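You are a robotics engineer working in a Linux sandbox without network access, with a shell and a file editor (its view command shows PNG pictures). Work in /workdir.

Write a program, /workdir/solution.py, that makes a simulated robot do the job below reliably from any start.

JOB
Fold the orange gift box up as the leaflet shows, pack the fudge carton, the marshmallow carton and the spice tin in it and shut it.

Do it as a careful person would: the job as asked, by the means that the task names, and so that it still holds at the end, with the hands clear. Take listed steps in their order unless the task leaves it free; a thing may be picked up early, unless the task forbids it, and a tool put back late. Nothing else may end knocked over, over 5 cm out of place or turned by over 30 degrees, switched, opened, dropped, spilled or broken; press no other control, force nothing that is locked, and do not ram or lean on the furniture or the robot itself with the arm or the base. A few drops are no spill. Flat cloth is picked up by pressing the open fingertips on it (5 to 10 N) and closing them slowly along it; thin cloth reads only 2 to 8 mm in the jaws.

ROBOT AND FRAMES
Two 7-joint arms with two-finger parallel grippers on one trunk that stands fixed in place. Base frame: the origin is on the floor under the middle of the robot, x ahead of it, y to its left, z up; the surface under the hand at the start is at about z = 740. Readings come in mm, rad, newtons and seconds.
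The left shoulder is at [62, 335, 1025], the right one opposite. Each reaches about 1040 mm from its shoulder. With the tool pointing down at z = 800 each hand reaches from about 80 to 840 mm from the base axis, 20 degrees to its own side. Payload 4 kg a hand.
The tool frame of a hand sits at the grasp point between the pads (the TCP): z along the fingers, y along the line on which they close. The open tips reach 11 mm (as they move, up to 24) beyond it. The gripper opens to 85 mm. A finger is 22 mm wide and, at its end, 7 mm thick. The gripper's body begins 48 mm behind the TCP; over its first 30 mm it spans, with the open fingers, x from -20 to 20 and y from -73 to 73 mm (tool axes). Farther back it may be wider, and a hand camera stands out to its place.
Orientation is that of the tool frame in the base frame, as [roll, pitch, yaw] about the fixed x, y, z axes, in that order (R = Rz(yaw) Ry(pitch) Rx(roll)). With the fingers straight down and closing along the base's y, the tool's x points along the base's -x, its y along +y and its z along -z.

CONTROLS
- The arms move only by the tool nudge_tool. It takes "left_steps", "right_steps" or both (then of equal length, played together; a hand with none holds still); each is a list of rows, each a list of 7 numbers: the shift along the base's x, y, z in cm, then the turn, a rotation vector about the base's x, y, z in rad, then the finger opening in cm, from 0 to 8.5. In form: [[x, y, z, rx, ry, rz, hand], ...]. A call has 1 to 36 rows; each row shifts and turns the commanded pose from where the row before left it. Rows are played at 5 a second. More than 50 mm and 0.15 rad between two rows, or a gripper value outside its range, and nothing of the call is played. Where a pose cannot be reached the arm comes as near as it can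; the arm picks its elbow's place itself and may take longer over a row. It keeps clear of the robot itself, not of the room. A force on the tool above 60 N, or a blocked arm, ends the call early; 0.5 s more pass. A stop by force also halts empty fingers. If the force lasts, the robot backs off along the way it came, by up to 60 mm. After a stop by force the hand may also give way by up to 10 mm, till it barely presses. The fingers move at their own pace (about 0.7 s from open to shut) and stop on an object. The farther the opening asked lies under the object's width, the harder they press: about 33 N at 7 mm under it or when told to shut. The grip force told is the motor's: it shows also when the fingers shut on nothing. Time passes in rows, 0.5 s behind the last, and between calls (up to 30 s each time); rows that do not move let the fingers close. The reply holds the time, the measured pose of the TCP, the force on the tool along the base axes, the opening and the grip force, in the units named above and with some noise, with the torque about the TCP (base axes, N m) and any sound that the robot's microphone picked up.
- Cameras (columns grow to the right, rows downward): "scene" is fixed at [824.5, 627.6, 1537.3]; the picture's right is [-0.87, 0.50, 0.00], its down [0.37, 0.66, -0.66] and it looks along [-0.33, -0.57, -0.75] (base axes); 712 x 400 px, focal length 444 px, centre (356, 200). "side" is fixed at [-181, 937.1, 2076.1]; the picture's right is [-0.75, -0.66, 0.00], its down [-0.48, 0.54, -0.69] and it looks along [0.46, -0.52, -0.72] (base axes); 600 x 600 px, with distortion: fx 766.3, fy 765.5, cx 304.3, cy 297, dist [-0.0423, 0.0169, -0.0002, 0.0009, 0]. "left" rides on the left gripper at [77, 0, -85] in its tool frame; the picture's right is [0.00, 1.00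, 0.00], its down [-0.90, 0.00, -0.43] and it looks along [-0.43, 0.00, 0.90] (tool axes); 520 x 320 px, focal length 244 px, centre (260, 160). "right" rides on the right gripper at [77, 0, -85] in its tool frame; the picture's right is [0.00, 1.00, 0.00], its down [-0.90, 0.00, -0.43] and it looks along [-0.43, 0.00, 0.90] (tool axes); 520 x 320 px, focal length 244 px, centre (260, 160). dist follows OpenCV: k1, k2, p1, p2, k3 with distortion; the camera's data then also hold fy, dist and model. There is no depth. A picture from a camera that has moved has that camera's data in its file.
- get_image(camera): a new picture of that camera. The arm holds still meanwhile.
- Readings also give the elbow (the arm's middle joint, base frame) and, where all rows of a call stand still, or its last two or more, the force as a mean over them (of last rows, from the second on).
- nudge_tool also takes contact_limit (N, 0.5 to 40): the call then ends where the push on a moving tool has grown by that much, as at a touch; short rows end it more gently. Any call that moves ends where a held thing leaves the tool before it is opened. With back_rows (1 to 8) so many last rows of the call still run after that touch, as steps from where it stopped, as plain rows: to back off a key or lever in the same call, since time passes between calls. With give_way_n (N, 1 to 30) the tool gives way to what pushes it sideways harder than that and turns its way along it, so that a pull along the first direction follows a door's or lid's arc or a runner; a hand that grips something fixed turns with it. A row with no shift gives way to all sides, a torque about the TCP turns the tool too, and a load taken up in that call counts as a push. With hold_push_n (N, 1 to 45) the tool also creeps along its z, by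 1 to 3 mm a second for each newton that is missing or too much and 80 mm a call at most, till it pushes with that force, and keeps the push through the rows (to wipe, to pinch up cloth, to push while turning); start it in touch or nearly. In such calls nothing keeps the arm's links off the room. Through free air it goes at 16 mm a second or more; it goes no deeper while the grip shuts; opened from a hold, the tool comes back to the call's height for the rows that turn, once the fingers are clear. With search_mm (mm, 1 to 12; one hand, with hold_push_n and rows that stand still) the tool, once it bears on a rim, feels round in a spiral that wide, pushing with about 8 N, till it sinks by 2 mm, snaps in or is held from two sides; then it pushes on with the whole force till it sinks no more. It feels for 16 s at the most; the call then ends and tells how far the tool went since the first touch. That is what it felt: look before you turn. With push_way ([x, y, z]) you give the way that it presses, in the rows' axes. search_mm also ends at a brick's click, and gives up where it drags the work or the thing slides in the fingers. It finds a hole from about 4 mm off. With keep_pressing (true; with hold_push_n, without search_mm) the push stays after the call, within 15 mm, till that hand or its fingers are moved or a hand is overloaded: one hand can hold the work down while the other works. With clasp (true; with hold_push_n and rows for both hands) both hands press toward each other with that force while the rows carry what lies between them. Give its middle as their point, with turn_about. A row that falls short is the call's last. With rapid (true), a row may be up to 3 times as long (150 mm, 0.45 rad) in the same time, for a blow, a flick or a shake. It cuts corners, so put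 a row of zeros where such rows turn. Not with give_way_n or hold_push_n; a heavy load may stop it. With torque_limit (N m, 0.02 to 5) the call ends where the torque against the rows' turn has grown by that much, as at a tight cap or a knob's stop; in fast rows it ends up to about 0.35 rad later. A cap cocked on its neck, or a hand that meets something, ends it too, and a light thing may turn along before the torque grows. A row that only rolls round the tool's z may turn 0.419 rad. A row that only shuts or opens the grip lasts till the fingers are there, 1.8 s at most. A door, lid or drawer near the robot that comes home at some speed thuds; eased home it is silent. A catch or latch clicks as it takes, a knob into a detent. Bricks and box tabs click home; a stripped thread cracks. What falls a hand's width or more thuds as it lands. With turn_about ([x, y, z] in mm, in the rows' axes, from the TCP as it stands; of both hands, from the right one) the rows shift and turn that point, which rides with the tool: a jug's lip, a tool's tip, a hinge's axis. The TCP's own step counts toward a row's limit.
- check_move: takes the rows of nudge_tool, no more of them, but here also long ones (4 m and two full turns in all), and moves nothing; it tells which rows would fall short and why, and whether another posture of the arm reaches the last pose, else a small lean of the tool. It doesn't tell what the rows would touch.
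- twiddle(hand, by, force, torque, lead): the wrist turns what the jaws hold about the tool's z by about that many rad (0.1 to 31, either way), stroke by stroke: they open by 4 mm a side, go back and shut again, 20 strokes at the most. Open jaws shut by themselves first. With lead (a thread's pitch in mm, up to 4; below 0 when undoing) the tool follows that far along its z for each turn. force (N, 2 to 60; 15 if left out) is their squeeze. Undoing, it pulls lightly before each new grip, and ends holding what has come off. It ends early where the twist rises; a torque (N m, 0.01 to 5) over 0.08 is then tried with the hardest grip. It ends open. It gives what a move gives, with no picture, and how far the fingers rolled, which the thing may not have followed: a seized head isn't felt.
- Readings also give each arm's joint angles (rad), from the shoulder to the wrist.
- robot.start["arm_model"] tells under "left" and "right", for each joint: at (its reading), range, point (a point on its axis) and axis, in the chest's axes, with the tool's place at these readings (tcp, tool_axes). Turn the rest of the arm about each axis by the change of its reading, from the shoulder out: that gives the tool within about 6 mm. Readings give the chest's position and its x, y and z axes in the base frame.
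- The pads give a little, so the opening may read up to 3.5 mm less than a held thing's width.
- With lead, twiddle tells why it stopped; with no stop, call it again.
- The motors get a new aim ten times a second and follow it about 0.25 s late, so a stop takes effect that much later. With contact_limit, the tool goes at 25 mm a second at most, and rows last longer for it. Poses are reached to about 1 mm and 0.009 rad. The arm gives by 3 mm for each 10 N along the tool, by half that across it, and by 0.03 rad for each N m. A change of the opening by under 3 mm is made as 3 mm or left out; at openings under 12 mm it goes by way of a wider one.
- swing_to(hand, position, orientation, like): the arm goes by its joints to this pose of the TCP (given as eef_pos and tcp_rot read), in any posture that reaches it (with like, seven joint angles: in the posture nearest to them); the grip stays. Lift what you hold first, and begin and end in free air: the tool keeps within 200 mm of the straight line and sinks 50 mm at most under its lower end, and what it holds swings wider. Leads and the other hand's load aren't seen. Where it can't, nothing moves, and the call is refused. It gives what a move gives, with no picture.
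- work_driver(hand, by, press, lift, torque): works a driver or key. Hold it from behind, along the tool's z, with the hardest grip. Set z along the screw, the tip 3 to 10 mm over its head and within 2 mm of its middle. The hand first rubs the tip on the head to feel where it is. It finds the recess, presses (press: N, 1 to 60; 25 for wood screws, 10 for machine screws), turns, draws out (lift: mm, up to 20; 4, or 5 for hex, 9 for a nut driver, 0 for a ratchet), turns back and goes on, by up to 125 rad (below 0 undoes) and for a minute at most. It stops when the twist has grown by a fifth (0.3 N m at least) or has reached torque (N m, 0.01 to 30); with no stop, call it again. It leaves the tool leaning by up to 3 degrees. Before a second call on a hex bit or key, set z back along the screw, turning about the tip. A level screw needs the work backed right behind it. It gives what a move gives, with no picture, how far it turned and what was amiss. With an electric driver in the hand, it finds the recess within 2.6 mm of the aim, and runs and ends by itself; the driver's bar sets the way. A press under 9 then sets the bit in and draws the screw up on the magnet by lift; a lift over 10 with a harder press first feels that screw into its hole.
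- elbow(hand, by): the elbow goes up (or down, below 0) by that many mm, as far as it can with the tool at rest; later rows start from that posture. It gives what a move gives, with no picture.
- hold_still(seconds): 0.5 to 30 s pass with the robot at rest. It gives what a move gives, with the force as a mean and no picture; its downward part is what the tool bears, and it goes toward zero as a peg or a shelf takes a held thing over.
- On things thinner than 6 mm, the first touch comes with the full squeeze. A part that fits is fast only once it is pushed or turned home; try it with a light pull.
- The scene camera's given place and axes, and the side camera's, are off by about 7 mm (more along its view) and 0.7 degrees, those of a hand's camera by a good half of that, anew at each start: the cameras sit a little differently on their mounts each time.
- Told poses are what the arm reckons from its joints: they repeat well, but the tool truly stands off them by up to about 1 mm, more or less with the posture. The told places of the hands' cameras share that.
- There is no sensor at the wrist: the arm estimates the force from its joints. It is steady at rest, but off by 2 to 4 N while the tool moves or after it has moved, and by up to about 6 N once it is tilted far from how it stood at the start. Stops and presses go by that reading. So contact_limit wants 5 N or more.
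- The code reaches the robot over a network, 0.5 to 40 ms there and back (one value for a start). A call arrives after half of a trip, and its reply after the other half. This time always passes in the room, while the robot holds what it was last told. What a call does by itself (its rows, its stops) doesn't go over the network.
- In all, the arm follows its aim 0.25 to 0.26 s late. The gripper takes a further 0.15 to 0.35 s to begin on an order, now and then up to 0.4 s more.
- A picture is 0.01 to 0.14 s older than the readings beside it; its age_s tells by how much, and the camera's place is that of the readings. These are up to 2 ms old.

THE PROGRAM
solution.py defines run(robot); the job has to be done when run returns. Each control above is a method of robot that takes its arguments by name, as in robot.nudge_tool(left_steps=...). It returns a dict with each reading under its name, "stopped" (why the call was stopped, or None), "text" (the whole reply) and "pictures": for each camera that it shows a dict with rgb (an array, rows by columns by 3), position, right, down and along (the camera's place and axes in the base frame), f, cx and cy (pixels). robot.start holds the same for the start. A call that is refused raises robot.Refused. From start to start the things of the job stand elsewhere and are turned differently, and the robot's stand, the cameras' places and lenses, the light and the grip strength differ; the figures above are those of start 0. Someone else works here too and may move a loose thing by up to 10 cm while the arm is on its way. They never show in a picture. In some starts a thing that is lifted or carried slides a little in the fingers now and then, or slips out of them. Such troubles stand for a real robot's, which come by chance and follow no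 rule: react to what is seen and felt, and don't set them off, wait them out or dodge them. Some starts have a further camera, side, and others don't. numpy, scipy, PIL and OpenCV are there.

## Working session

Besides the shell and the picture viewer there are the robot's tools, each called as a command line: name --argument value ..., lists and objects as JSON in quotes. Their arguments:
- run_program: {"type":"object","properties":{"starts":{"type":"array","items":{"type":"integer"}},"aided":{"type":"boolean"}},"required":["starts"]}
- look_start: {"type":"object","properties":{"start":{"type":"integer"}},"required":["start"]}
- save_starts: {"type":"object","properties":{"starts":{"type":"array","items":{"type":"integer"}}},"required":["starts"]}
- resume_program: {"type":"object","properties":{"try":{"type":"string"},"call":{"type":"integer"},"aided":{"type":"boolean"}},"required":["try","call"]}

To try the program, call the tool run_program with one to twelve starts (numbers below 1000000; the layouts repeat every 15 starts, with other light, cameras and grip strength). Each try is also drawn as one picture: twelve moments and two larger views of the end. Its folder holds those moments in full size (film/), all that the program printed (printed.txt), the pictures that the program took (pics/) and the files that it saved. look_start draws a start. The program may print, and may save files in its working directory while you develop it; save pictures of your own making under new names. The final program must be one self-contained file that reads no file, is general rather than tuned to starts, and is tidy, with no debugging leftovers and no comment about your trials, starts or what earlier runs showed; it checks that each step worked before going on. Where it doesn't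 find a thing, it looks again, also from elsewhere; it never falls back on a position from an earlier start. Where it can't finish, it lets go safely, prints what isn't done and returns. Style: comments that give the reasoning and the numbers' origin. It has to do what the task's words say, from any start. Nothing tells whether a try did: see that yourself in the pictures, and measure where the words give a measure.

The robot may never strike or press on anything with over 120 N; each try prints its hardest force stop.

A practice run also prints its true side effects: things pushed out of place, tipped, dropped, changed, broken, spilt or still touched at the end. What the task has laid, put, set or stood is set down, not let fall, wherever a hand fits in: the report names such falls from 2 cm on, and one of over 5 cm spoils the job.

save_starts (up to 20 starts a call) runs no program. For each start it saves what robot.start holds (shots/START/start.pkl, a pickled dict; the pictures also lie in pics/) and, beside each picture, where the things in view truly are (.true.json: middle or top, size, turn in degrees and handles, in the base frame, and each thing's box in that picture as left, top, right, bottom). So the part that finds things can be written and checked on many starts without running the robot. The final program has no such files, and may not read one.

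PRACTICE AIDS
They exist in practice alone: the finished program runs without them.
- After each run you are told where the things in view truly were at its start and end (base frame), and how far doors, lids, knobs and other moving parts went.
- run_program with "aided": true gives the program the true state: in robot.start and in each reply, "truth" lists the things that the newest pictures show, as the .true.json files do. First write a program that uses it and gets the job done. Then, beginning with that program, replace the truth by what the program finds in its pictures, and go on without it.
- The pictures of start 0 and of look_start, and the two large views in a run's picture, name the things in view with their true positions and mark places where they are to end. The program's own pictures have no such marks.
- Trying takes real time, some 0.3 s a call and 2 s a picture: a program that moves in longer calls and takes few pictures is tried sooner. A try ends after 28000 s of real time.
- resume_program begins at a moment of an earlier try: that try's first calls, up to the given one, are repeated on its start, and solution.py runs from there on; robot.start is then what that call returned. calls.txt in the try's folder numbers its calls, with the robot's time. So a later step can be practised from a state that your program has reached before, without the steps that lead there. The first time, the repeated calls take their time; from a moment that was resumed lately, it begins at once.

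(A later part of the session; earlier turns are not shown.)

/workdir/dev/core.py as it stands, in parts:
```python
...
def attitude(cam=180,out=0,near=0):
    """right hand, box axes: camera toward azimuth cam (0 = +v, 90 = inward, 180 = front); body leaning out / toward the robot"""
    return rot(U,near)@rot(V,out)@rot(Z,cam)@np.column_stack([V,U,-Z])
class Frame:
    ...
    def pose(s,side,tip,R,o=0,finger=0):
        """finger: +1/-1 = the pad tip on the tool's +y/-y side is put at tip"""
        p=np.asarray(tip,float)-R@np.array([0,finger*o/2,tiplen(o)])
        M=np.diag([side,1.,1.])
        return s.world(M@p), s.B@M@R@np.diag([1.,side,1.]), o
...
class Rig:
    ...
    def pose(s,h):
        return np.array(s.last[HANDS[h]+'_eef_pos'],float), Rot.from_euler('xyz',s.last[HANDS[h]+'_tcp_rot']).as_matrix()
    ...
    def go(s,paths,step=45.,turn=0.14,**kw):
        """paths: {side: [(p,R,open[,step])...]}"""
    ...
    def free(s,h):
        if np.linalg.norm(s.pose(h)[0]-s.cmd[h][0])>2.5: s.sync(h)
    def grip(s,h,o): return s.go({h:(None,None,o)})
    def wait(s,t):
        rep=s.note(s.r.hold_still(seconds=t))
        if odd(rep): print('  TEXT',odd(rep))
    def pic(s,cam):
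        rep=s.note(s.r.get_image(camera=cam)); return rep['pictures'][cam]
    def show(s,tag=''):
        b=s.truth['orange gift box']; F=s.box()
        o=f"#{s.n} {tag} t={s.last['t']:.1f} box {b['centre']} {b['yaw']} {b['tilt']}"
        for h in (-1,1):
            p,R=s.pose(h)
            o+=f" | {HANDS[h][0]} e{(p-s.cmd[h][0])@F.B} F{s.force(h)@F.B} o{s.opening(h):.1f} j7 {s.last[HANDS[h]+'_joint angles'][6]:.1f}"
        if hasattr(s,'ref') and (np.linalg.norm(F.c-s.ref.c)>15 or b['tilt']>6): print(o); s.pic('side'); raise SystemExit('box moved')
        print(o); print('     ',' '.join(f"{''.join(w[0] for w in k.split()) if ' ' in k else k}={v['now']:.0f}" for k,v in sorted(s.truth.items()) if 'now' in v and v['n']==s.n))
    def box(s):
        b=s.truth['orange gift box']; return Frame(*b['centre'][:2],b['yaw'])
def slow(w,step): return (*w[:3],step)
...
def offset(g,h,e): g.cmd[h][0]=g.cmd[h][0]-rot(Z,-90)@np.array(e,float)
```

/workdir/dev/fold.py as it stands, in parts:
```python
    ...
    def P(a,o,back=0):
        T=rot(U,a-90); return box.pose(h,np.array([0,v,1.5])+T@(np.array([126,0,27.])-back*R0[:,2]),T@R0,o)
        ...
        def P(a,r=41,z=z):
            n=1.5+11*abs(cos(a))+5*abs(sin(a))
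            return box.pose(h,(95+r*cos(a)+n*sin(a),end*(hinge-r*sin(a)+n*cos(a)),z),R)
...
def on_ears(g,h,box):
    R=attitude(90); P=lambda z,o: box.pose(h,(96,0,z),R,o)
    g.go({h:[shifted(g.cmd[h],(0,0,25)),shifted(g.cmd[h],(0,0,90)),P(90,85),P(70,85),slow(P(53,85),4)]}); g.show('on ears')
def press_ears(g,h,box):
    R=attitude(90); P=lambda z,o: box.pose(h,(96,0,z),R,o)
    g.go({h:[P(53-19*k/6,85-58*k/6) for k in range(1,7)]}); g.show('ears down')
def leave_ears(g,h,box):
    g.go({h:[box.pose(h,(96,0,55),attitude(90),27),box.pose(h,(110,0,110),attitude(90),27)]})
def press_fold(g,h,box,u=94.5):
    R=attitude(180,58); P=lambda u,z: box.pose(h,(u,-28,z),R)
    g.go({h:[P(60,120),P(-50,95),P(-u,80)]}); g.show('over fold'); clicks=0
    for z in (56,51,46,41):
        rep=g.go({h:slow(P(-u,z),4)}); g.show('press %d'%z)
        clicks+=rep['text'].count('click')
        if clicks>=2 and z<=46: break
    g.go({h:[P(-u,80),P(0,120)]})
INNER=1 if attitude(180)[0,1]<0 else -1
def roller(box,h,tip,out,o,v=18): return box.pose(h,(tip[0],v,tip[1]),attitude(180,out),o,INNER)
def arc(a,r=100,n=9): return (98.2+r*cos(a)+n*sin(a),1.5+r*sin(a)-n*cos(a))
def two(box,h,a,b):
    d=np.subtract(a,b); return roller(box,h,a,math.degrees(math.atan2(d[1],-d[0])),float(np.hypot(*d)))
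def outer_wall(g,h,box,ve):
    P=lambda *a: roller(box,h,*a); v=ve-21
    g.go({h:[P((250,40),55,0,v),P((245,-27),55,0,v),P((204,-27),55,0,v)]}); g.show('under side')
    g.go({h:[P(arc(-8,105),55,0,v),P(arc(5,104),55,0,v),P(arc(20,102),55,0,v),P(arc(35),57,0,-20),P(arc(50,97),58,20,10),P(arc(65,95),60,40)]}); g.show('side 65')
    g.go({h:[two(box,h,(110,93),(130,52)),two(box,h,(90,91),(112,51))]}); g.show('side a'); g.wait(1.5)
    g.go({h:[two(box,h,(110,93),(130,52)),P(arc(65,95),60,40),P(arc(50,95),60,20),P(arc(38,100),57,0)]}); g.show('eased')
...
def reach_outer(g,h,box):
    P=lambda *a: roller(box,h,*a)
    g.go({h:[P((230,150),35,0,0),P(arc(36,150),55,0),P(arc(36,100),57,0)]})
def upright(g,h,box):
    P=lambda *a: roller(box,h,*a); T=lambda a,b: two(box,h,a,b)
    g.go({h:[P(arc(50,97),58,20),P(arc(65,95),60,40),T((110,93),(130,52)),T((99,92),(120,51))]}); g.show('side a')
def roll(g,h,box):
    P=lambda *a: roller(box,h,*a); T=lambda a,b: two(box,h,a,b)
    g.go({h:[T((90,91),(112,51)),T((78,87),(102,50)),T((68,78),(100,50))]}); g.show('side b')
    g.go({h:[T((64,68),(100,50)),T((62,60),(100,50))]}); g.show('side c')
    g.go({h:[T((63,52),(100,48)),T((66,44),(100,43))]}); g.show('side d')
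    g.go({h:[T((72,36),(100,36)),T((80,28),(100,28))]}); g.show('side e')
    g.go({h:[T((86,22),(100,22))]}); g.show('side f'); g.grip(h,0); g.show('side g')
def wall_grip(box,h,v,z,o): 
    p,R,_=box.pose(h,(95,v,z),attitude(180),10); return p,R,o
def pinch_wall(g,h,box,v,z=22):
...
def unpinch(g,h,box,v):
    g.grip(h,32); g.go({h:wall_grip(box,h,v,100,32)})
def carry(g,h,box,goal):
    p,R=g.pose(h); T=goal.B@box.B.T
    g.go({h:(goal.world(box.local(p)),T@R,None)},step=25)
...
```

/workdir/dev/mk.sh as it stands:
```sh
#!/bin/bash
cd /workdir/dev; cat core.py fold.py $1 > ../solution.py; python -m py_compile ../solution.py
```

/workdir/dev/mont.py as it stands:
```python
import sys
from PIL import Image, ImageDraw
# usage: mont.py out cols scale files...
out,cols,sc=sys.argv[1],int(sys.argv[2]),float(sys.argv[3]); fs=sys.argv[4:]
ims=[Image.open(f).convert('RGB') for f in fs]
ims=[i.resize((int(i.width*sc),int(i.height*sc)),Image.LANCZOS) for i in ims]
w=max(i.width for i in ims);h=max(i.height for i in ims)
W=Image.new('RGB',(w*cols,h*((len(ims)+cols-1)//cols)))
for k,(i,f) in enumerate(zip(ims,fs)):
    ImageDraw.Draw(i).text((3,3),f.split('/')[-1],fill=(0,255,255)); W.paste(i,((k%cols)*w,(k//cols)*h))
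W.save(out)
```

```bash
cd /workdir; cat $(ls -d runs/* | tail -1)/printed.txt | cut -c1-200
```

```text
#0 resumed t=179.1 box [462.0, -27.0, 741.0] -90.0 0 | l e[ 0.   0.6 10.1] F[-4.6 -3.6 24. ] o0.0 j7 1.7 | r e[0. 0. 0.] F[-1.7  2.3 -1.2] o0.0 j7 2.7
      
#1 on ears t=183.6 box [462.0, -27.0, 741.0] -90.0 0 | l e[-0.1  1.4  3.9] F[-2.1  0.3  7.1] o87.2 j7 0.6 | r e[ 0.1 -0.   0.2] F[-1.4  2.3 -0.5] o0.0 j7 2.7
      bw=75 fw=68 lbe=89 lfe=91 liw=1 llw=0 low=49 lwt=1 rbe=87 rfe=91 riw=1 row=49 rwt=1
#2 side a t=184.9 box [462.0, -27.0, 742.0] -90.0 0 | l e[0.1 1.3 2.6] F[-1.9 -0.1  5.8] o87.2 j7 0.6 | r e[-0.4  0.2  0.3] F[-1.5  3.5 -1.4] o45.5 j7 2.7
      lbe=90 lfe=91 liw=1 low=49 lwt=1 rbe=90 rfe=91 riw=2 rlw=22 row=90 rwt=3
  TEXT ['stopped in row 6 (left hand): the held thing left the tool; the commanded pose is now the measured one']
#4 ears down t=199.0 box [462.0, -26.0, 741.0] -90.0 0 | l e[1.4 1.3 5.4] F[-2.6 -0.6 15.1] o29.2 j7 0.5 | r e[ 0.2 -0.6  0.1] F[-1.3  2.9 -1.6] o45.5 j7 2.7
      lbe=91 lfe=92 liw=1 low=49 lwt=1 rbe=89 rfe=91 riw=3 rlw=14 row=89 rwt=3
#5 side b t=200.8 box [462.0, -25.0, 741.0] -90.0 0 | l e[1.4 0.7 4.8] F[-2.4 -1.2 13.6] o29.2 j7 0.5 | r e[0.9 0.6 0.2] F[0.6 2.8 1. ] o42.8 j7 2.3
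      lbe=91 lfe=92 liw=1 low=49 lwt=1 rbe=90 rfe=91 riw=13 rlw=16 row=90 rwt=47
#6 side c t=202.1 box [465.0, -24.0, 741.0] -88.0 0 | l e[0.9 0.6 4.6] F[-3.3 -0.8 13.7] o29.2 j7 0.5 | r e[2.5 2.  4.7] F[6.7 0.2 8. ] o40.0 j7 2.0
      lbe=92 lfe=92 liw=1 low=48 lwt=1 rbe=90 rfe=91 riw=12 rlw=32 row=90 rwt=72
  TEXT ['stopped in row 3 (right hand): the held thing left the tool; the commanded pose is now the measured one']
#8 side d t=205.0 box [466.0, -20.0, 741.0] -87.0 0 | l e[1.2 0.9 4.2] F[-1.3 -1.  13.6] o29.5 j7 0.5 | r e[-0.2  0.6  0.2] F[-1.6 -0.   2.4] o34.5 j7 1.9
      lbe=98 lfe=95 liw=1 low=48 lwt=1 rbe=89 rfe=90 riw=33 rlw=14 row=88 rwt=96
#9 side e t=206.4 box [466.0, -21.0, 741.0] -87.0 0 | l e[1.4 0.7 3.9] F[-0.6 -0.7 13.4] o29.5 j7 0.5 | r e[-3.8  1.3  2.7] F[-6.4  1.1  6.4] o21.2 j7 1.9
      lbe=97 lfe=95 liw=1 low=48 lwt=1 rbe=90 rfe=90 riw=62 rlw=13 row=89 rwt=98
#10 side f t=207.7 box [466.0, -21.0, 741.0] -87.0 0 | l e[1.5 0.6 3.8] F[-0.9 -0.4 13. ] o29.5 j7 0.5 | r e[-7.7  1.5  7.4] F[-8.6  0.4 14.9] o20.5 j7 1.9
      lbe=97 lfe=95 liw=1 low=48 lwt=1 rbe=90 rfe=90 riw=63 rlw=12 row=89 rwt=98
#11 side g t=208.9 box [466.0, -21.0, 741.0] -87.0 0 | l e[1.5 0.6 3.8] F[-0.6 -0.2 12.7] o29.5 j7 0.5 | r e[-7.7  1.5  7.4] F[-8.2  0.2 14.9] o20.5 j7 1.9
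      lbe=97 lfe=95 liw=1 low=48 lwt=1 rbe=90 rfe=90 riw=64 rlw=12 row=89 rwt=97
#12 left ears t=210.8 box [470.0, -23.0, 741.0] -88.0 0 | l e[ 0.5 -0.2 -1.6] F[-2.6  1.3 -0.2] o26.5 j7 0.6 | r e[-4.5  2.1  7.4] F[-5.  -0.  16.3] o19.5 j7 1.9
      bw=86 lfe=90 liw=1 llw=-1 lwt=1 rbe=89 rfe=90 riw=66 rlw=16 row=89 rwt=96
#13 carried t=211.9 box [536.0, -30.0, 741.0] -90.0 0 | l e[ 0.5 -0.2 -1.9] F[-2.8  1.3 -0.1] o26.5 j7 0.6 | r e[ 0.2 -0.2  0.2] F[-1.6 -0.7  3.4] o18.8 j7 2.0
      bw=85 fw=91 lfe=90 liw=1 lwt=1 rbe=89 rfe=90 riw=71 rlw=16 row=89 rwt=92
#14 loose t=213.5 box [537.0, -29.0, 741.0] -91.0 0 | l e[ 0.5 -0.1 -2. ] F[-3.1  1.1 -0.2] o26.5 j7 0.6 | r e[-0.1 -0.2  0.7] F[-1.6 -0.2  1.1] o17.2 j7 2.0
      bw=84 fw=91 lfe=90 liw=1 lwt=1 rbe=89 rfe=90 riw=79 rlw=16 row=89 rwt=86
#15 over fold t=218.0 box [537.0, -29.0, 742.0] -91.0 0 | l e[ 1.3  0.5 -2.1] F[-1.6  0.8  2.6] o0.0 j7 2.1 | r e[-0.2 -0.   1. ] F[-1.7 -0.3  1.9] o16.8 j7 2.0
      bw=84 fw=91 lfe=90 lid=-1 rbe=89 rfe=90 riw=81 rlw=16 row=89 rwt=84 tf=-0
#16 press 56 t=219.7 box [537.0, -29.0, 741.0] -91.0 0 | l e[1.  0.6 7.6] F[-4.4 -3.2 16.6] o0.0 j7 2.2 | r e[-0.1  0.1  1. ] F[-1.6  0.9  1. ] o16.8 j7 2.0
      bw=84 fw=91 lfe=90 lid=-1 rbe=89 rfe=90 riw=82 rlw=16 row=89 rwt=84 tf=-0
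#17 press 51 t=220.7 box [537.0, -29.0, 742.0] -91.0 0 | l e[ 0.9  0.6 12.3] F[-6.4 -4.5 24.6] o0.0 j7 2.2 | r e[0.  0.1 1. ] F[-0.9  1.7  0.6] o16.8 j7 2.0
      bw=84 fw=91 lfe=90 lid=-1 rbe=89 rfe=90 riw=82 rlw=16 row=89 rwt=84 tf=-0
#18 press 46 t=221.6 box [537.0, -29.0, 742.0] -91.0 0 | l e[ 0.9  0.7 17.4] F[-7.8 -5.8 30.9] o0.0 j7 2.2 | r e[0.1 0.1 1. ] F[-0.3  2.2  0.5] o16.8 j7 2.0
      bw=84 fw=91 lfe=90 lid=-1 rbe=89 rfe=90 riw=82 rlw=16 row=89 rwt=84 tf=-0
#19 press 41 t=222.5 box [537.0, -29.0, 742.0] -91.0 0 | l e[ 0.9  0.8 22.1] F[-9.1 -7.2 37.9] o0.0 j7 2.2 | r e[0.2 0.1 1. ] F[0.1 2.4 0.3] o16.8 j7 2.0
      bw=84 fw=91 lfe=90 lid=-1 rbe=89 rfe=90 riw=82 rlw=16 row=89 rwt=84 tf=-0
#22 first done t=224.9 box [537.0, -28.0, 742.0] -91.0 0 | l e[ 1.   0.1 -1.9] F[-1.  -1.6  0.8] o0.0 j7 2.3 | r e[-0.2 -0.2  0.9] F[-1.9  0.7  1.5] o15.5 j7 2.0
      bw=84 fw=90 lfe=90 lid=-1 rbe=89 rfe=90 riw=88 rlw=16 row=89 rwt=80 tf=-0
#24 side a t=229.0 box [537.0, -28.0, 742.0] -91.0 0 | l e[ 1.1  1.1 -1.1] F[-2.8 -0.7  2.4] o45.5 j7 2.7 | r e[ 0.1 -0.1  1.3] F[-1.7  0.7  1.4] o15.2 j7 2.0
      lbe=90 lfe=90 liw=2 llw=-1 low=90 lwt=4 rbe=89 rfe=90 riw=90 row=89 rwt=79
#25 side b t=230.8 box [537.0, -29.0, 741.0] -91.0 0 | l e[ 0.6  0.7 -1.2] F[-4.3  0.7  2.1] o42.8 j7 2.3 | r e[1.4 0.  1.1] F[0.7 0.2 1.7] o14.5 j7 2.0
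      lbe=91 lfe=91 liw=12 llw=-1 low=90 lwt=51 rbe=89 rfe=90 riw=94 row=89 rwt=76
#26 side c t=232.2 box [537.0, -28.0, 741.0] -91.0 0 | l e[ 1.4  1.2 -0.8] F[-2.   1.2  4.9] o40.0 j7 2.1 | r e[ 0.7 -0.2  1.3] F[0.1 0.7 0.7] o13.5 j7 2.0
      lbe=90 lfe=91 liw=12 llw=-1 low=90 lwt=82 rbe=89 rfe=89 riw=98 row=89 rwt=74
#27 side d t=233.8 box [537.0, -27.0, 741.0] -91.0 0 | l e[0.6 1.2 0.7] F[-2.8  1.1  5.6] o34.5 j7 2.0 | r e[ 1.6 -0.1  1.4] F[0.4 1.3 1.6] o9.5 j7 2.0
      lbe=90 lfe=90 liw=32 llw=-1 low=90 lwt=89 rbe=90 rfe=90 riw=110 row=90 rwt=70
#28 side e t=234.8 box [537.0, -27.0, 741.0] -91.0 0 | l e[0.9 1.7 1.6] F[-3.7  2.1  7.4] o21.2 j7 2.0 | r e[ 1.6 -0.2  1.4] F[-0.3  1.3  1.4] o9.5 j7 2.0
      lbe=90 lfe=90 liw=68 low=90 lwt=90 rbe=90 rfe=90 riw=110 rlw=17 row=90 rwt=70
#29 side f t=236.0 box [537.0, -27.0, 741.0] -91.0 0 | l e[1.  1.5 2.3] F[-1.3 -0.5  8.8] o18.8 j7 2.0 | r e[ 0.7 -0.2  1.2] F[-0.3  1.7  1.1] o9.5 j7 2.0
      lbe=89 lfe=90 liw=80 low=89 lwt=85 rbe=90 rfe=90 riw=111 rlw=17 row=90 rwt=70
#30 side g t=237.0 box [537.0, -27.0, 741.0] -91.0 0 | l e[0.7 1.5 2.4] F[-3.2  0.   8.7] o17.5 j7 2.0 | r e[ 0.7 -0.2  1.2] F[-0.3  1.8  1.1] o9.5 j7 2.0
      lbe=90 lfe=90 liw=86 low=90 lwt=80 rbe=90 rfe=90 riw=110 rlw=17 row=90 rwt=70
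#33 unpinched t=241.5 box [538.0, -27.0, 741.0] -91.0 0 | l e[-2.6  1.8  3.7] F[-0.   0.8 -0.8] o11.2 j7 2.0 | r e[ 0.6 -0.  -1.3] F[-0.3 -0.2 -0.1] o32.5 j7 2.1
      lbe=90 lfe=90 liw=109 llw=-1 low=90 lwt=70 rbe=90 riw=105 rlw=17 row=90 rwt=74
#34 over fold t=244.6 box [538.0, -27.0, 741.0] -91.0 0 | l e[-2.6  1.8  3.7] F[-1.1 -0.2 -0.9] o11.2 j7 2.0 | r e[ 0.   0.4 -1.1] F[-2.7  3.  -1.6] o0.0 j7 2.4
      bw=84 fw=84 lbe=90 lfe=90 liw=109 llw=-1 low=90 lwt=70 lid=-1 rwt=74 tf=-0
#35 press 56 t=246.3 box [538.0, -27.0, 743.0] -91.0 1 | l e[-2.6  1.6  3.9] F[-1.1 -0.2 -1. ] o11.2 j7 2.0 | r e[-0.7 -0.1  8.4] F[-1.2 -0.5 14.9] o0.0 j7 2.4
      bw=84 fw=84 lbe=90 lfe=90 liw=109 llw=-1 low=90 lwt=70 lid=-1 riw=104 rwt=75
#36 press 51 t=247.2 box [538.0, -27.0, 744.0] -91.0 1 | l e[-2.8  1.6  3.8] F[-1.7  0.6 -1.2] o11.2 j7 2.0 | r e[-1.3  0.2 12.8] F[-0.9 -2.1 21.4] o0.0 j7 2.4
      bw=84 fw=84 lbe=90 lfe=90 liw=109 llw=-1 low=90 lwt=70 lid=-1 riw=104 rwt=75
#37 press 46 t=248.2 box [538.0, -27.0, 744.0] -91.0 2 | l e[-3.1  1.6  3.9] F[-2.7  0.7 -1.6] o11.5 j7 2.0 | r e[-0.5  0.5 16.7] F[ 1.8 -3.4 28.5] o0.0 j7 2.4
      bw=84 fw=84 lbe=90 lfe=90 liw=109 llw=-1 low=90 lwt=70 lid=-1 riw=104 rwt=75
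#38 press 41 t=249.1 box [538.0, -27.0, 745.0] -91.0 2 | l e[-3.4  1.6  3.9] F[-3.6  0.9 -1.6] o11.5 j7 2.0 | r e[-1.   0.6 21.4] F[ 3.3 -3.7 35.9] o0.0 j7 2.4
      bw=84 fw=84 lbe=90 lfe=90 liw=109 llw=-1 low=90 lwt=70 lid=-1 riw=104 rwt=76
#40 second done t=250.4 box [538.0, -26.0, 741.0] -91.0 0 | l e[-2.5  1.7  3.6] F[-0.7 -0.2 -1. ] o11.5 j7 2.0 | r e[-0.2  0.4 -1. ] F[-2.8  1.9 -1.9] o0.0 j7 2.5
      bw=84 fw=84 lbe=90 lfe=90 liw=106 llw=-1 low=90 lwt=70 lid=-1 riw=103 rwt=76
```

```bash
cd /workdir; cat runs/025_start4/printed.txt | cut -c1-200; sed -n '/^def run/,$p' runs/025_start4/solution.py; cat runs/024_start4/printed.txt | tail -30| cut -c1-200; sed -n '/^def run/,$p' runs/024_start4/solution.py
```

```text
#1 resumed t=176.7 box [463.0, -25.0, 741.0] -90.0 0 | l e[0.  0.8 1.7] F[-2.3 -1.8  5.8] o14.8 j7 1.9 | r e[0. 0. 0.] F[-0.2  0.3  3.4] o12.0 j7 0.8
      lfe=90 liw=96 llw=-2 low=90 lwt=74 rbe=76 rfe=78 riw=-0 rlw=5 row=0 rwt=0
  TEXT ['stopped in row 1 (left hand): the held thing left the tool; the commanded pose is now the measured one']
#4 R press t=178.8 box [463.0, -25.0, 742.0] -90.0 0 | l e[-0.2  0.1 -0.3] F[-3.4 -0.3  2.5] o14.8 j7 1.9 | r e[-1.9  2.  10.2] F[ 0.5 -1.  23.2] o12.5 j7 0.8
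      fw=92 liw=104 llw=-1 low=89 lwt=67 rbe=78 rfe=79 riw=-0 rlw=3 row=0 rwt=0
#6 low 14 t=179.6 box [463.0, -25.0, 741.0] -90.0 0 | l e[ 1.9 -0.   1.4] F[-2.3 -1.6  5.8] o14.8 j7 1.9 | r e[-2.2  1.7  9.9] F[-0.  -1.4 23.4] o13.5 j7 0.8
      fw=92 liw=107 llw=-1 low=90 lwt=67 rbe=78 rfe=80 riw=-0 rlw=2 row=0 rwt=0
#8 low 11 t=181.0 box [463.0, -25.0, 742.0] -90.0 0 | l e[ 0.3 -0.2  0.5] F[-2.7 -0.1  3.1] o11.2 j7 1.9 | r e[-2.2  1.8  9.9] F[-0.  -1.5 23.6] o13.5 j7 0.8
      fw=92 liw=111 llw=-1 low=90 lwt=67 rbe=78 rfe=80 riw=-0 rlw=2 row=0 rwt=0
#11 moved t=183.6 box [466.0, -24.0, 742.0] -91.0 0 | l e[ 1.1 -0.7  0.3] F[ 0.1 -2.9  0.7] o15.2 j7 1.9 | r e[-1.8  3.3  8.7] F[-0.1  0.3 20.9] o13.5 j7 0.8
      bw=92 lfe=90 liw=108 llw=-1 low=90 lwt=66 rbe=77 rfe=78 rlw=2 row=1 rwt=0
#13 11 t=184.7 box [466.0, -24.0, 742.0] -91.0 0 | l e[-1.2 -0.  -0. ] F[-2.  -2.4  2.2] o9.5 j7 1.9 | r e[-1.8  3.3  8.6] F[-0.1  0.4 20.7] o13.5 j7 0.8
      bw=92 lfe=90 liw=114 llw=-1 low=90 lwt=66 rbe=77 rfe=78 rlw=3 row=1 rwt=0
#15 R up t=186.4 box [468.0, -26.0, 742.0] -90.0 0 | l e[ 0.6 -0.3 -0.1] F[-1.5 -0.9  1.7] o9.5 j7 1.9 | r e[ 0.4 -0.  -1.9] F[-0.7  1.6 -1.4] o30.5 j7 0.9
      bw=86 fw=86 lfe=90 liw=114 llw=-1 low=90 lwt=66 rbe=74 rfe=74 rlw=7 row=1
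#17 R near t=190.5 box [469.0, -26.0, 742.0] -90.0 0 | l e[ 0.2 -0.2 -0.1] F[-0.7  0.4  1.2] o9.2 j7 1.9 | r e[ 0.6  0.1 -2.4] F[-2.6  3.2 -1.9] o0.0 j7 2.2
      bw=86 fw=86 lfe=90 liw=114 llw=-1 low=90 lwt=66 lid=-1 rbe=74 rfe=74 tf=-0
#20 R press 68 t=191.7 box [469.0, -26.0, 742.0] -90.0 0 | l e[ 0.2 -0.3 -1.2] F[-0.3  0.   1.9] o9.2 j7 1.9 | r e[ 0.3  0.8 -0.9] F[-2.2  3.1  3.1] o0.0 j7 2.2
      bw=86 fw=86 lfe=90 liw=114 llw=-1 low=90 lwt=66 lid=-1 rbe=74 rfe=74 tf=-0
#22 R press 63 t=192.6 box [469.0, -26.0, 742.0] -90.0 1 | l e[ 0.1 -0.3 -1.1] F[-0.7 -0.1  1.8] o9.2 j7 1.9 | r e[-0.7  0.7  3. ] F[-1.6  1.2 11. ] o0.0 j7 2.2
      bw=86 fw=86 lfe=90 liw=112 llw=-1 low=90 lwt=68 lid=-1 rbe=74 rfe=74 tf=-0
#24 R press 58 t=193.5 box [468.0, -26.0, 742.0] -90.0 1 | l e[-0.  -0.2 -1.1] F[-1.3  0.3  1.8] o9.5 j7 1.9 | r e[-0.9  0.9  6.3] F[-0.4  1.3 16.4] o0.0 j7 2.2
      bw=86 fw=86 lfe=90 liw=102 llw=-1 low=90 lwt=79 lid=-1 rbe=74 rfe=74 tf=-0
  TEXT ['heard: click, click']
#26 R press 53 t=194.5 box [468.0, -25.0, 742.0] -90.0 1 | l e[-0.1 -0.1 -1.1] F[-1.7  0.9  1.9] o9.5 j7 1.9 | r e[-0.9  0.8 10.3] F[ 0.1  1.  23.7] o0.0 j7 2.2
      bw=87 fw=87 lfe=90 liw=99 llw=-1 low=90 lwt=81 lid=-1 rbe=74 rfe=74 tf=-0
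#28 R press 48 t=195.4 box [468.0, -25.0, 743.0] -90.0 1 | l e[-0.2 -0.1 -1.1] F[-2.5  1.4  1.9] o9.5 j7 1.9 | r e[-1.2  1.  14.2] F[ 1.5 -0.3 29.2] o0.0 j7 2.2
      bw=88 fw=88 lfe=90 liw=90 llw=-1 low=90 lwt=90 lid=-1 rbe=74 rfe=74 tf=-0
#31 pinch t=196.6 box [468.0, -25.0, 743.0] -91.0 1 | l e[-0.3  0.1 -1.1] F[-3.8  1.   1.3] o9.2 j7 1.9 | r e[-1.1  1.1 13.9] F[ 1.8 -0.4 29.3] o0.0 j7 2.2
      bw=88 fw=88 lfe=90 liw=88 llw=-1 low=90 lwt=93 lid=-1 rbe=74 rfe=74 tf=-0
#33 R off t=197.9 box [469.0, -26.0, 742.0] -90.0 1 | l e[ 0.7  0.2 -0.2] F[0.4 0.6 1.5] o9.2 j7 1.9 | r e[ 0.6  0.7 -2.6] F[-2.8  2.3 -1.6] o0.0 j7 2.3
      bw=88 fw=88 lfe=90 liw=88 llw=-1 low=90 lwt=92 lid=-1 rfe=74 rlw=7 tf=-0
#35 released t=200.0 box [469.0, -26.0, 741.0] -90.0 0 | l e[ 0.9 -0.8  0.9] F[0.3 0.7 0.9] o30.0 j7 1.9 | r e[ 0.1  0.6 -2.9] F[-3.   2.2 -1.4] o0.0 j7 2.3
      bw=88 fw=88 lfe=90 liw=88 llw=-1 low=90 lwt=91 lid=-1 rfe=74 rlw=7 tf=-0
def run(robot):
    g=Rig(robot); box=Frame(463,-25,-90); offset(g,-1,(0,.8,1.7)); g.pic('left'); g.show('resumed')
    def S(t): g.pic('left'); g.show(t)
    h=-1
    g.go({1:box.pose(1,(102,0,31),attitude(90),12)}); S('R press')
    g.go({h:[box.pose(h,(94,0,12),attitude(180),14)]}); S('low 14')
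    g.go({h:[box.pose(h,(94,0,12),attitude(180),11)]}); S('low 11')
    g.go({h:[box.pose(h,(94,0,12),attitude(180),15)]}); 
    g.go({h:[slow(box.pose(h,(94,18,12),attitude(180),15),5)]}); S('moved')
    g.go({h:[box.pose(h,(94,18,12),attitude(180),11)]}); S('11')
    g.go({1:[box.pose(1,(102,0,50),attitude(90),52),box.pose(1,(110,0,110),attitude(90),30)]}); g.free(1); S('R up')
    R=attitude(180,55)
    g.go({1:[box.pose(1,(60,-20,110),R),box.pose(1,(-50,-28,85),R),box.pose(1,(-96,-28,76),R)]}); S('R near'); g.pic('right')
    for z in (68,63,58,53,48):
        g.go({1:slow(box.pose(1,(-96,-28,z),R),3)}); S('R press %d'%z)
    g.pic('right')
    g.grip(-1,0); S('pinch')
    g.go({1:[box.pose(1,(-93,-28,80),R),box.pose(1,(0,-20,110),R)]}); S('R off')
    g.grip(-1,30); S('released'); g.pic('right')
#1 resumed t=163.0 box [462.0, -26.0, 741.0] -90.0 0 | l e[0.5 1.  0.7] F[-0.9  2.3  3.2] o41.5 j7 2.1 | r e[-0.7  1.6 10.3] F[ 0.2  0.1 15.6] o13.5 j7 0.8
      bw=92 liw=55 llw=-2 low=90 lwt=42 rbe=76 rfe=78 riw=-0 rlw=2 row=0 rwt=0
#3 near hinge t=164.4 box [462.0, -26.0, 742.0] -90.0 0 | l e[ 0.4 -0.   1. ] F[-1.9  0.   2.9] o28.0 j7 2.5 | r e[-1.1  1.6  9.7] F[ 0.7 -0.1 15.9] o13.5 j7 0.8
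      bw=92 liw=38 llw=-3 low=90 lwt=31 rbe=77 rfe=78 riw=-0 rlw=2 row=0 rwt=0
#5 z 62 t=165.6 box [462.0, -26.0, 741.0] -90.0 0 | l e[-0.7  0.6  5.1] F[-4.5 -2.  11.1] o26.5 j7 2.5 | r e[-1.4  1.6  9.7] F[ 0.4  0.1 15.4] o13.5 j7 0.8
      bw=92 liw=48 llw=-4 low=90 lwt=32 rbe=77 rfe=78 riw=-0 rlw=2 row=0 rwt=0
#7 z 56 t=166.3 box [462.0, -26.0, 741.0] -90.0 0 | l e[-0.9  0.5  8.9] F[-5.1 -3.5 19.8] o28.8 j7 2.5 | r e[-1.4  1.5  9.8] F[ 0.2  0.3 15.5] o13.5 j7 0.8
      bw=92 liw=57 llw=-3 low=90 lwt=32 rbe=77 rfe=78 riw=-0 rlw=2 row=0 rwt=0
#9 z 50 t=167.1 box [462.0, -26.0, 741.0] -90.0 0 | l e[-0.9  0.5 10.7] F[-5.7 -1.9 23.4] o31.2 j7 2.5 | r e[-1.5  1.4  9.9] F[ 0.4 -0.1 15.9] o13.5 j7 0.8
      bw=92 liw=81 llw=-2 low=90 lwt=37 rbe=77 rfe=79 riw=-0 rlw=2 row=0 rwt=0
#11 z 45 t=167.8 box [462.0, -26.0, 741.0] -90.0 0 | l e[-0.6  0.6 14.2] F[-7.6 -3.1 31.1] o32.5 j7 2.6 | r e[-1.5  1.3 10. ] F[ 0.3  0.1 15.9] o13.5 j7 0.8
      bw=92 liw=81 llw=-2 low=90 lwt=42 rbe=78 rfe=79 riw=-0 rlw=2 row=0 rwt=0
  TEXT ['stopped in row 6 (left hand): the held thing left the tool; the commanded pose is now the measured one']
#15 side d t=173.5 box [462.0, -27.0, 741.0] -90.0 0 | l e[0.6 1.4 1.4] F[0.4 1.9 5. ] o30.8 j7 2.1 | r e[-2.   1.9 10.1] F[ 0.3 -0.  20.4] o13.5 j7 0.8
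      lfe=90 liw=86 llw=-2 low=90 lwt=46 rbe=78 rfe=79 riw=-0 rlw=3 row=0 rwt=0
#17 side e t=174.8 box [462.0, -27.0, 741.0] -90.0 0 | l e[ 0.4  0.2 -0.4] F[ 1.4 -0.8  3.2] o22.5 j7 1.9 | r e[-2.1  3.2  9.3] F[-0.1  0.  20.6] o13.5 j7 0.8
      lfe=90 liw=111 llw=-2 low=90 lwt=49 rbe=78 rfe=80 riw=-0 rlw=2 row=0 rwt=0
#19 side f t=176.1 box [462.0, -26.0, 741.0] -90.0 0 | l e[ 0.1  0.4 -0.4] F[ 0.3 -2.1  3. ] o16.5 j7 1.9 | r e[-2.1  3.2  9.1] F[ 0.1  0.2 20.1] o13.5 j7 0.8
      fw=92 liw=120 llw=-1 low=90 lwt=51 rbe=78 rfe=80 riw=-0 rlw=2 row=0 rwt=0
#21 side g t=177.3 box [462.0, -26.0, 741.0] -90.0 0 | l e[2.2 0.4 0.4] F[ 2.3 -1.7  4.1] o11.5 j7 1.9 | r e[-2.   3.2  9. ] F[ 0.3  0.1 19.9] o13.5 j7 0.8
      lfe=90 liw=124 llw=-1 low=90 lwt=52 rbe=78 rfe=79 riw=-0 rlw=2 row=0 rwt=0
#23 side h t=178.1 box [462.0, -26.0, 741.0] -90.0 0 | l e[-0.   0.9  3.6] F[-1.4 -2.1 10.5] o13.5 j7 1.9 | r e[-2.1  3.   9. ] F[ 0.5 -0.1 20. ] o13.5 j7 0.8
      fw=92 liw=123 llw=-1 low=90 lwt=55 rbe=78 rfe=80 riw=-0 rlw=2 row=0 rwt=0
#25 0 t=179.2 box [463.0, -26.0, 741.0] -90.0 0 | l e[-0.7  0.8  3.1] F[-2.1 -2.3  7.4] o12.0 j7 1.9 | r e[-2.1  2.9  8.9] F[ 0.4  0.2 19.3] o13.5 j7 0.8
      bw=92 liw=122 llw=-1 low=90 lwt=57 rbe=78 rfe=80 riw=-0 rlw=2 row=0 rwt=0
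#27 30 t=181.4 box [463.0, -26.0, 743.0] -90.0 1 | l e[-0.3  1.   4.4] F[0.5 0.3 0.6] o30.5 j7 1.9 | r e[-1.4  3.9  8.1] F[ 1.5  1.8 18. ] o13.5 j7 0.8
      lfe=90 liw=116 llw=-1 low=90 lwt=51 rbe=78 rfe=79 riw=-0 rlw=2 row=1 rwt=0
def run(robot):
    g=Rig(robot); box=Frame(462,-26,-90); offset(g,-1,(.5,1,.7)); offset(g,1,(-.7,1.6,10.3)); g.pic('left'); g.show('resumed')
    def S(t): g.pic('left'); g.show(t)
    h=-1
    def P(tip,out,o,v=0): return box.pose(h,(tip[0],v,tip[1]),attitude(180,out),o,inner)
    inner=1 if attitude(180)[0,1]<0 else -1
    def two(a,b):
        d=np.subtract(a,b); return P(a,math.degrees(math.atan2(d[1],-d[0])),float(np.hypot(*d)))
    g.go({h:[two((76,68),(100,43)),two((84,70),(99,46))]}); S('near hinge')
    for z in (62,56,50,45):
        g.go({h:[two((84,z),(97,z-22))]}); S('z %d'%z)
        if np.linalg.norm(g.force(h))>35: break
    g.wait(2)
    g.go({h:[two((80,54),(99,32)),two((74,50),(100,32)),two((72,44),(100,32))]}); S('side d')
    g.go({h:[two((74,36),(100,30)),two((78,28),(100,26))]}); S('side e')
    g.go({h:[two((84,18),(100,18))]}); S('side f')
    g.go({h:[box.pose(h,(95,0,12),attitude(180),11)]}); S('side g')
    g.go({h:[box.pose(h,(95,0,8),attitude(180,-6),11)]}); S('side h')
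    g.grip(h,0); S('0')
    g.grip(h,30); S('30')
```

```bash
cd /workdir; ls runs/030_start4/pics; python dev/mont.py /tmp/m.png 2 1.5 runs/030_start4/pics/*.png
```

```text
125_left.json
125_left.png
145_right.json
145_right.png
```

View /tmp/m.png

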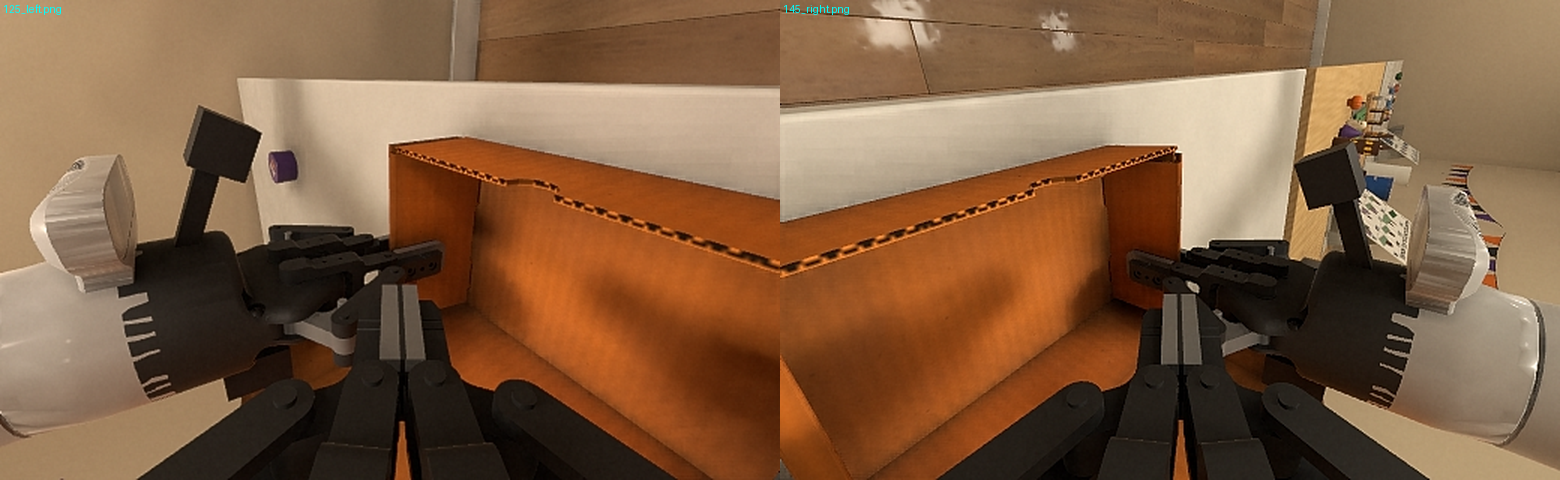

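```bash
cd /workdir; python - <<'E'
s=open('dev/fold.py').read()
a=s.index('def press_fold'); b=s.index('INNER=')
s=s[:a]+'''def press_fold(g,h,box,u=95,v=-33):
    R=attitude(180,55); P=lambda u,z: box.pose(h,(u,v,z),R)
    D=lambda z: slow(P(-u+(68-z)*.12,z),4)
    g.go({h:[P(60,120),P(-50,95),P(-u,80),D(56)]}); g.show('on fold')
    g.grip(-h,16); g.show('loose'); clicks=0
    for z in (51,46,41):
        rep=g.go({h:D(z)}); g.show('press %d'%z)
    g.go({h:[D(68),P(-u,80),P(0,120)]})
'''+s[b:]
s=s.replace("def roller(box,h,tip,out,o,v=18)","def roller(box,h,tip,out,o,v=0)")
s=s.replace("""def two(box,h,a,b):
    d=np.subtract(a,b); return roller(box,h,a,math.degrees(math.atan2(d[1],-d[0])),float(np.hypot(*d)))""","""def two(box,h,a,b,v=0):
    d=np.subtract(a,b); return roller(box,h,a,math.degrees(math.atan2(d[1],-d[0])),float(np.hypot(*d)),v)""")
s=s.replace("P(arc(50,97),58,20,10)","P(arc(50,97),58,20,-5)")
a=s.index('def roll('); b=s.index('def wall_grip')
s=s[:a]+'''def roll(g,h,box):
    T=lambda *a: two(box,h,*a)
    g.go({h:[T((90,91),(112,51)),T((78,87),(102,50)),T((68,78),(100,50))]}); g.show('side b')
    g.go({h:[T((64,68),(100,50)),T((62,60),(100,50))]}); g.show('side c')
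    g.go({h:[T((62,52),(100,48),3),T((63,43),(100,43),6)]}); g.show('side d')
    g.go({h:[T((66,32),(100,32),10),T((68,22),(100,22),12),T((69,13),(100,13),12)]}); g.show('side e')
def squeeze(g,h):
    g.free(h); g.grip(h,0); g.show('squeezed'); g.wait(1); g.show('squeezed')
'''+s[b:]
open('dev/fold.py','w').write(s)
E
cat > dev/m3.py <<'E'
def run(robot):
    g=Rig(robot); XE=437.; offset(g,-1,(0,.6,10.1)); g.show('resumed'); g.ref=box=g.box()
    on_ears(g,-1,box); upright(g,1,box)
    press_ears(g,-1,box); box=g.box()
    roll(g,1,box); del g.ref
    leave_ears(g,-1,box); g.show('left ears'); squeeze(g,1); g.ref=goal=Frame(XE+100,-30,-90)
    carry(g,1,g.box(),goal); g.show('carried')
    press_fold(g,-1,g.box()); g.grip(1,0); g.pic('left'); g.show('first done'); box=g.box()
    reach_outer(g,-1,box); upright(g,-1,box); roll(g,-1,box); del g.ref
    unpinch(g,1,box,12); g.show('unpinched'); squeeze(g,-1)
    press_fold(g,1,g.box()); g.pic('right'); g.show('second done')
E
dev/mk.sh m3.py
```

```text
(no output)
```

resume_program --try "runs/029_start4" --call 73 --aided true

```text
start 4: the program ran to its end; ended at 251 s after 38 calls; force stops 0; side effects: none; picture: runs/031_start4/film.png
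truly, at the start (base frame, mm): orange gift box middle [591.0, -22.0, 741.0], turned -95.0 degrees; fudge carton middle [772.0, 188.0, 755.0], turned 84.0 degrees; orange gift box inside top [595.0, -22.0, 743.0], turned -95.0 degrees; marshmallow carton middle [680.0, 263.0, 756.0], turned -137.0 degrees; spice tin middle [566.0, -516.0, 756.0], turned 52.0 degrees; orange gift box right inner wall middle [576.0, -213.0, 741.0], turned to 0.0 degrees (shut 90.0, open 0.0); orange gift box right front ear middle [492.0, -136.0, 741.0], turned to -0.0 degrees (shut 90.0, open 0.0); orange gift box right wall top middle [578.0, -181.0, 741.0], turned to 0.0 degrees (shut 90.0, open 0.0); orange gift box right outer wall middle [581.0, -149.0, 741.0], turned to 0.0 degrees (shut 90.0, open 0.0); orange gift box right back ear middle [670.0, -151.0, 741.0], turned to 0.0 degrees (shut 90.0, open 0.0); orange gift box left front ear middle [512.0, 107.0, 741.0], turned to -0.0 degrees (shut 90.0, open 0.0); orange gift box front wall middle [501.0, -14.0, 741.0], turned to 0.0 degrees (shut 90.0, open 0.0); orange gift box left inner wall middle [607.0, 169.0, 741.0], turned to 0.0 degrees (shut 90.0, open 0.0); orange gift box left wall top middle [604.0, 138.0, 741.0], turned to 0.0 degrees (shut 90.0, open 0.0); orange gift box left outer wall middle [602.0, 105.0, 741.0], turned to 0.0 degrees (shut 90.0, open 0.0); orange gift box back wall middle [682.0, -29.0, 741.0], turned to -0.0 degrees (shut 90.0, open 0.0)
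truly, at the end (base frame, mm): orange gift box middle [541.0, -42.0, 742.0], turned -91.0 degrees; fudge carton middle [772.0, 188.0, 755.0], turned 84.0 degrees; orange gift box inside top [545.0, -42.0, 743.0], turned -91.0 degrees; marshmallow carton middle [680.0, 263.0, 756.0], turned -137.0 degrees; spice tin middle [566.0, -516.0, 756.0], turned 52.0 degrees; orange gift box left outer wall middle [542.0, 57.0, 771.0], turned to 89.6 degrees (shut 90.0, open 0.0); orange gift box left inner wall middle [542.0, 50.0, 770.0], turned to 85.5 degrees (shut 90.0, open 0.0); orange gift box left wall top middle [542.0, 53.0, 799.0], turned to 94.9 degrees (shut 90.0, open 0.0); orange gift box left back ear middle [577.0, 53.0, 770.0], turned to 89.5 degrees (shut 90.0, open 0.0); orange gift box left front ear middle [508.0, 54.0, 770.0], turned to 89.5 degrees (shut 90.0, open 0.0); orange gift box lid middle [606.0, -42.0, 859.0], turned to -1.0 degrees (shut 90.0, open 0.0); orange gift box left lid wing middle [607.0, 66.0, 861.0], turned to -0.6 degrees (shut 90.0, open 0.0); orange gift box back wall middle [603.0, -42.0, 771.0], turned to 89.0 degrees (shut 90.0, open 0.0); orange gift box front wall middle [479.0, -41.0, 770.0], turned to 89.2 degrees (shut 90.0, open 0.0); orange gift box right wall top middle [540.0, -137.0, 799.0], turned to 91.5 degrees (shut 90.0, open 0.0); orange gift box tuck flap middle [609.0, -42.0, 945.0], turned to -0.0 degrees (shut 90.0, open 0.0)
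truly, parts that move: orange gift box right inner wall turns from 90 (shut) to 0 (open) degrees: 0 at the start, 0 to 110.8 on the way, 87.8 at the end; orange gift box right front ear turns from 90 (shut) to 0 (open) degrees: -0 at the start, -0 to 91.1 on the way, 89.5 at the end; orange gift box right wall top turns from 90 (shut) to 0 (open) degrees: 0 at the start, 0 to 95 on the way, 91.5 at the end; orange gift box right outer wall turns from 90 (shut) to 0 (open) degrees: 0 at the start, 0 to 90.5 on the way, 89.5 at the end; orange gift box right back ear turns from 90 (shut) to 0 (open) degrees: 0 at the start, 0 to 90.2 on the way, 89.5 at the end; orange gift box left front ear turns from 90 (shut) to 0 (open) degrees: -0 at the start, -0 to 92 on the way, 89.5 at the end; orange gift box front wall turns from 90 (shut) to 0 (open) degrees: 0 at the start, 0 to 89.2 on the way, 89.2 at the end; orange gift box left inner wall turns from 90 (shut) to 0 (open) degrees: 0 at the start, 0 to 108.8 on the way, 85.5 at the end
=-1 low=90 lwt=99 rbe=90 rfe=90 riw=87 row=90 rwt=93
#27 side e t=234.6 box [540.0, -29.0, 742.0] -90.0 0 | l e[-0.2 -0.2 -1. ] F[-1.5  1.5  2.8] o32.8 j7 2.0 | r e[-0.3  0.  -0.1] F[-1.1  2.   1. ] o9.5 j7 2.1
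      bw=87 lbe=90 lfe=90 liw=54 low=90 lwt=99 rbe=90 rfe=90 riw=87 row=90 rwt=93
#29 unpinched t=236.8 box [540.0, -30.0, 741.0] -90.0 0 | l e[-0.2  0.  -1.6] F[-2.   1.   0.7] o31.2 j7 2.0 | r e[ 0.5 -0.3  0.2] F[-0.4  0.4 -0.6] o32.0 j7 2.1
      bw=87 lbe=90 lfe=90 liw=56 low=90 lwt=99 rbe=90 riw=87 rlw=16 row=90 rwt=92
#30 squeezed t=238.6 box [540.0, -41.0, 741.0] -90.0 0 | l e[-0.2  0.4  0.4] F[-1.1  0.9  2.9] o9.2 j7 2.0 | r e[ 0.2 -0.2 -0.3] F[-0.4  0.6 -0.5] o32.0 j7 2.1
      lbe=90 lfe=90 liw=109 low=90 lwt=71 lid=-1 rbe=90 riw=87 rlw=16 row=90 rwt=92
#31 squeezed t=240.1 box [540.0, -41.0, 741.0] -90.0 0 | l e[-0.2  0.4  0.4] F[-1.1  0.5  2.8] o9.2 j7 2.0 | r e[ 0.2 -0.2 -0.2] F[-0.4  0.6 -0.4] o32.0 j7 2.1
      lbe=90 lfe=90 liw=109 low=90 lwt=71 lid=-1 rbe=90 riw=87 rlw=16 row=90 rwt=92
#32 on fold t=244.4 box [540.0, -41.0, 742.0] -90.0 0 | l e[-0.3  0.3  0.3] F[-2.4  0.7  3.8] o9.2 j7 2.0 | r e[-0.8 -0.3  8.3] F[-1.5  0.3 11.4] o0.0 j7 2.4
      bw=87 fw=87 lbe=90 lfe=90 liw=108 llw=-1 low=90 lwt=72 lid=-1 riw=87 rwt=92
  TEXT ['heard: click, click']
#33 loose t=245.5 box [540.0, -41.0, 741.0] -90.0 0 | l e[-0.1 -0.1 -1.7] F[-1.5 -0.6 -0.8] o16.0 j7 2.0 | r e[-0.7  0.   6.6] F[-1.2  1.1  9.3] o0.0 j7 2.4
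      bw=89 fw=89 lbe=90 lfe=90 liw=93 llw=-1 low=90 lwt=87 lid=-1 riw=88 rwt=92
#34 press 51 t=246.4 box [540.0, -41.0, 742.0] -90.0 1 | l e[-0.1  0.  -1.3] F[-1.6 -0.6 -0.9] o16.0 j7 2.0 | r e[-1.5 -0.2 10.3] F[-0.7 -0.3 15.9] o0.0 j7 2.4
      bw=89 fw=89 lbe=90 lfe=90 liw=86 llw=-1 low=90 lwt=94 lid=-1 riw=88 rwt=92
#35 press 46 t=247.3 box [540.0, -41.0, 743.0] -90.0 1 | l e[-0.1 -0.1 -1.2] F[-1.5 -0.7 -0.8] o16.0 j7 2.0 | r e[-2.4 -0.1 14.9] F[-0.4 -1.6 23.4] o0.0 j7 2.4
      bw=89 fw=89 lbe=90 lfe=90 liw=86 llw=-1 low=90 lwt=95 lid=-1 riw=88 rwt=92
#36 press 41 t=248.3 box [540.0, -41.0, 743.0] -90.0 1 | l e[-0.2 -0.2 -1.2] F[-1.5 -0.3 -0.7] o16.0 j7 2.0 | r e[-3.  -0.1 19.6] F[-0.2 -1.5 29.6] o0.0 j7 2.4
      bw=89 fw=89 lbe=90 lfe=90 liw=86 llw=-1 low=90 lwt=95 lid=-1 riw=88 rwt=92
#38 second done t=251.0 box [541.0, -42.0, 742.0] -91.0 0 | l e[-0.1  0.2 -1.6] F[-1.5 -0.4  0.7] o16.0 j7 2.0 | r e[ 0.2 -0.1  1.5] F[-2.   2.8 -0.8] o0.0 j7 2.5
      bw=89 fw=89 lbe=90 lfe=90 liw=86 llw=-1 low=90 lwt=95 lid=-1 rwt=92 tf=-0
```

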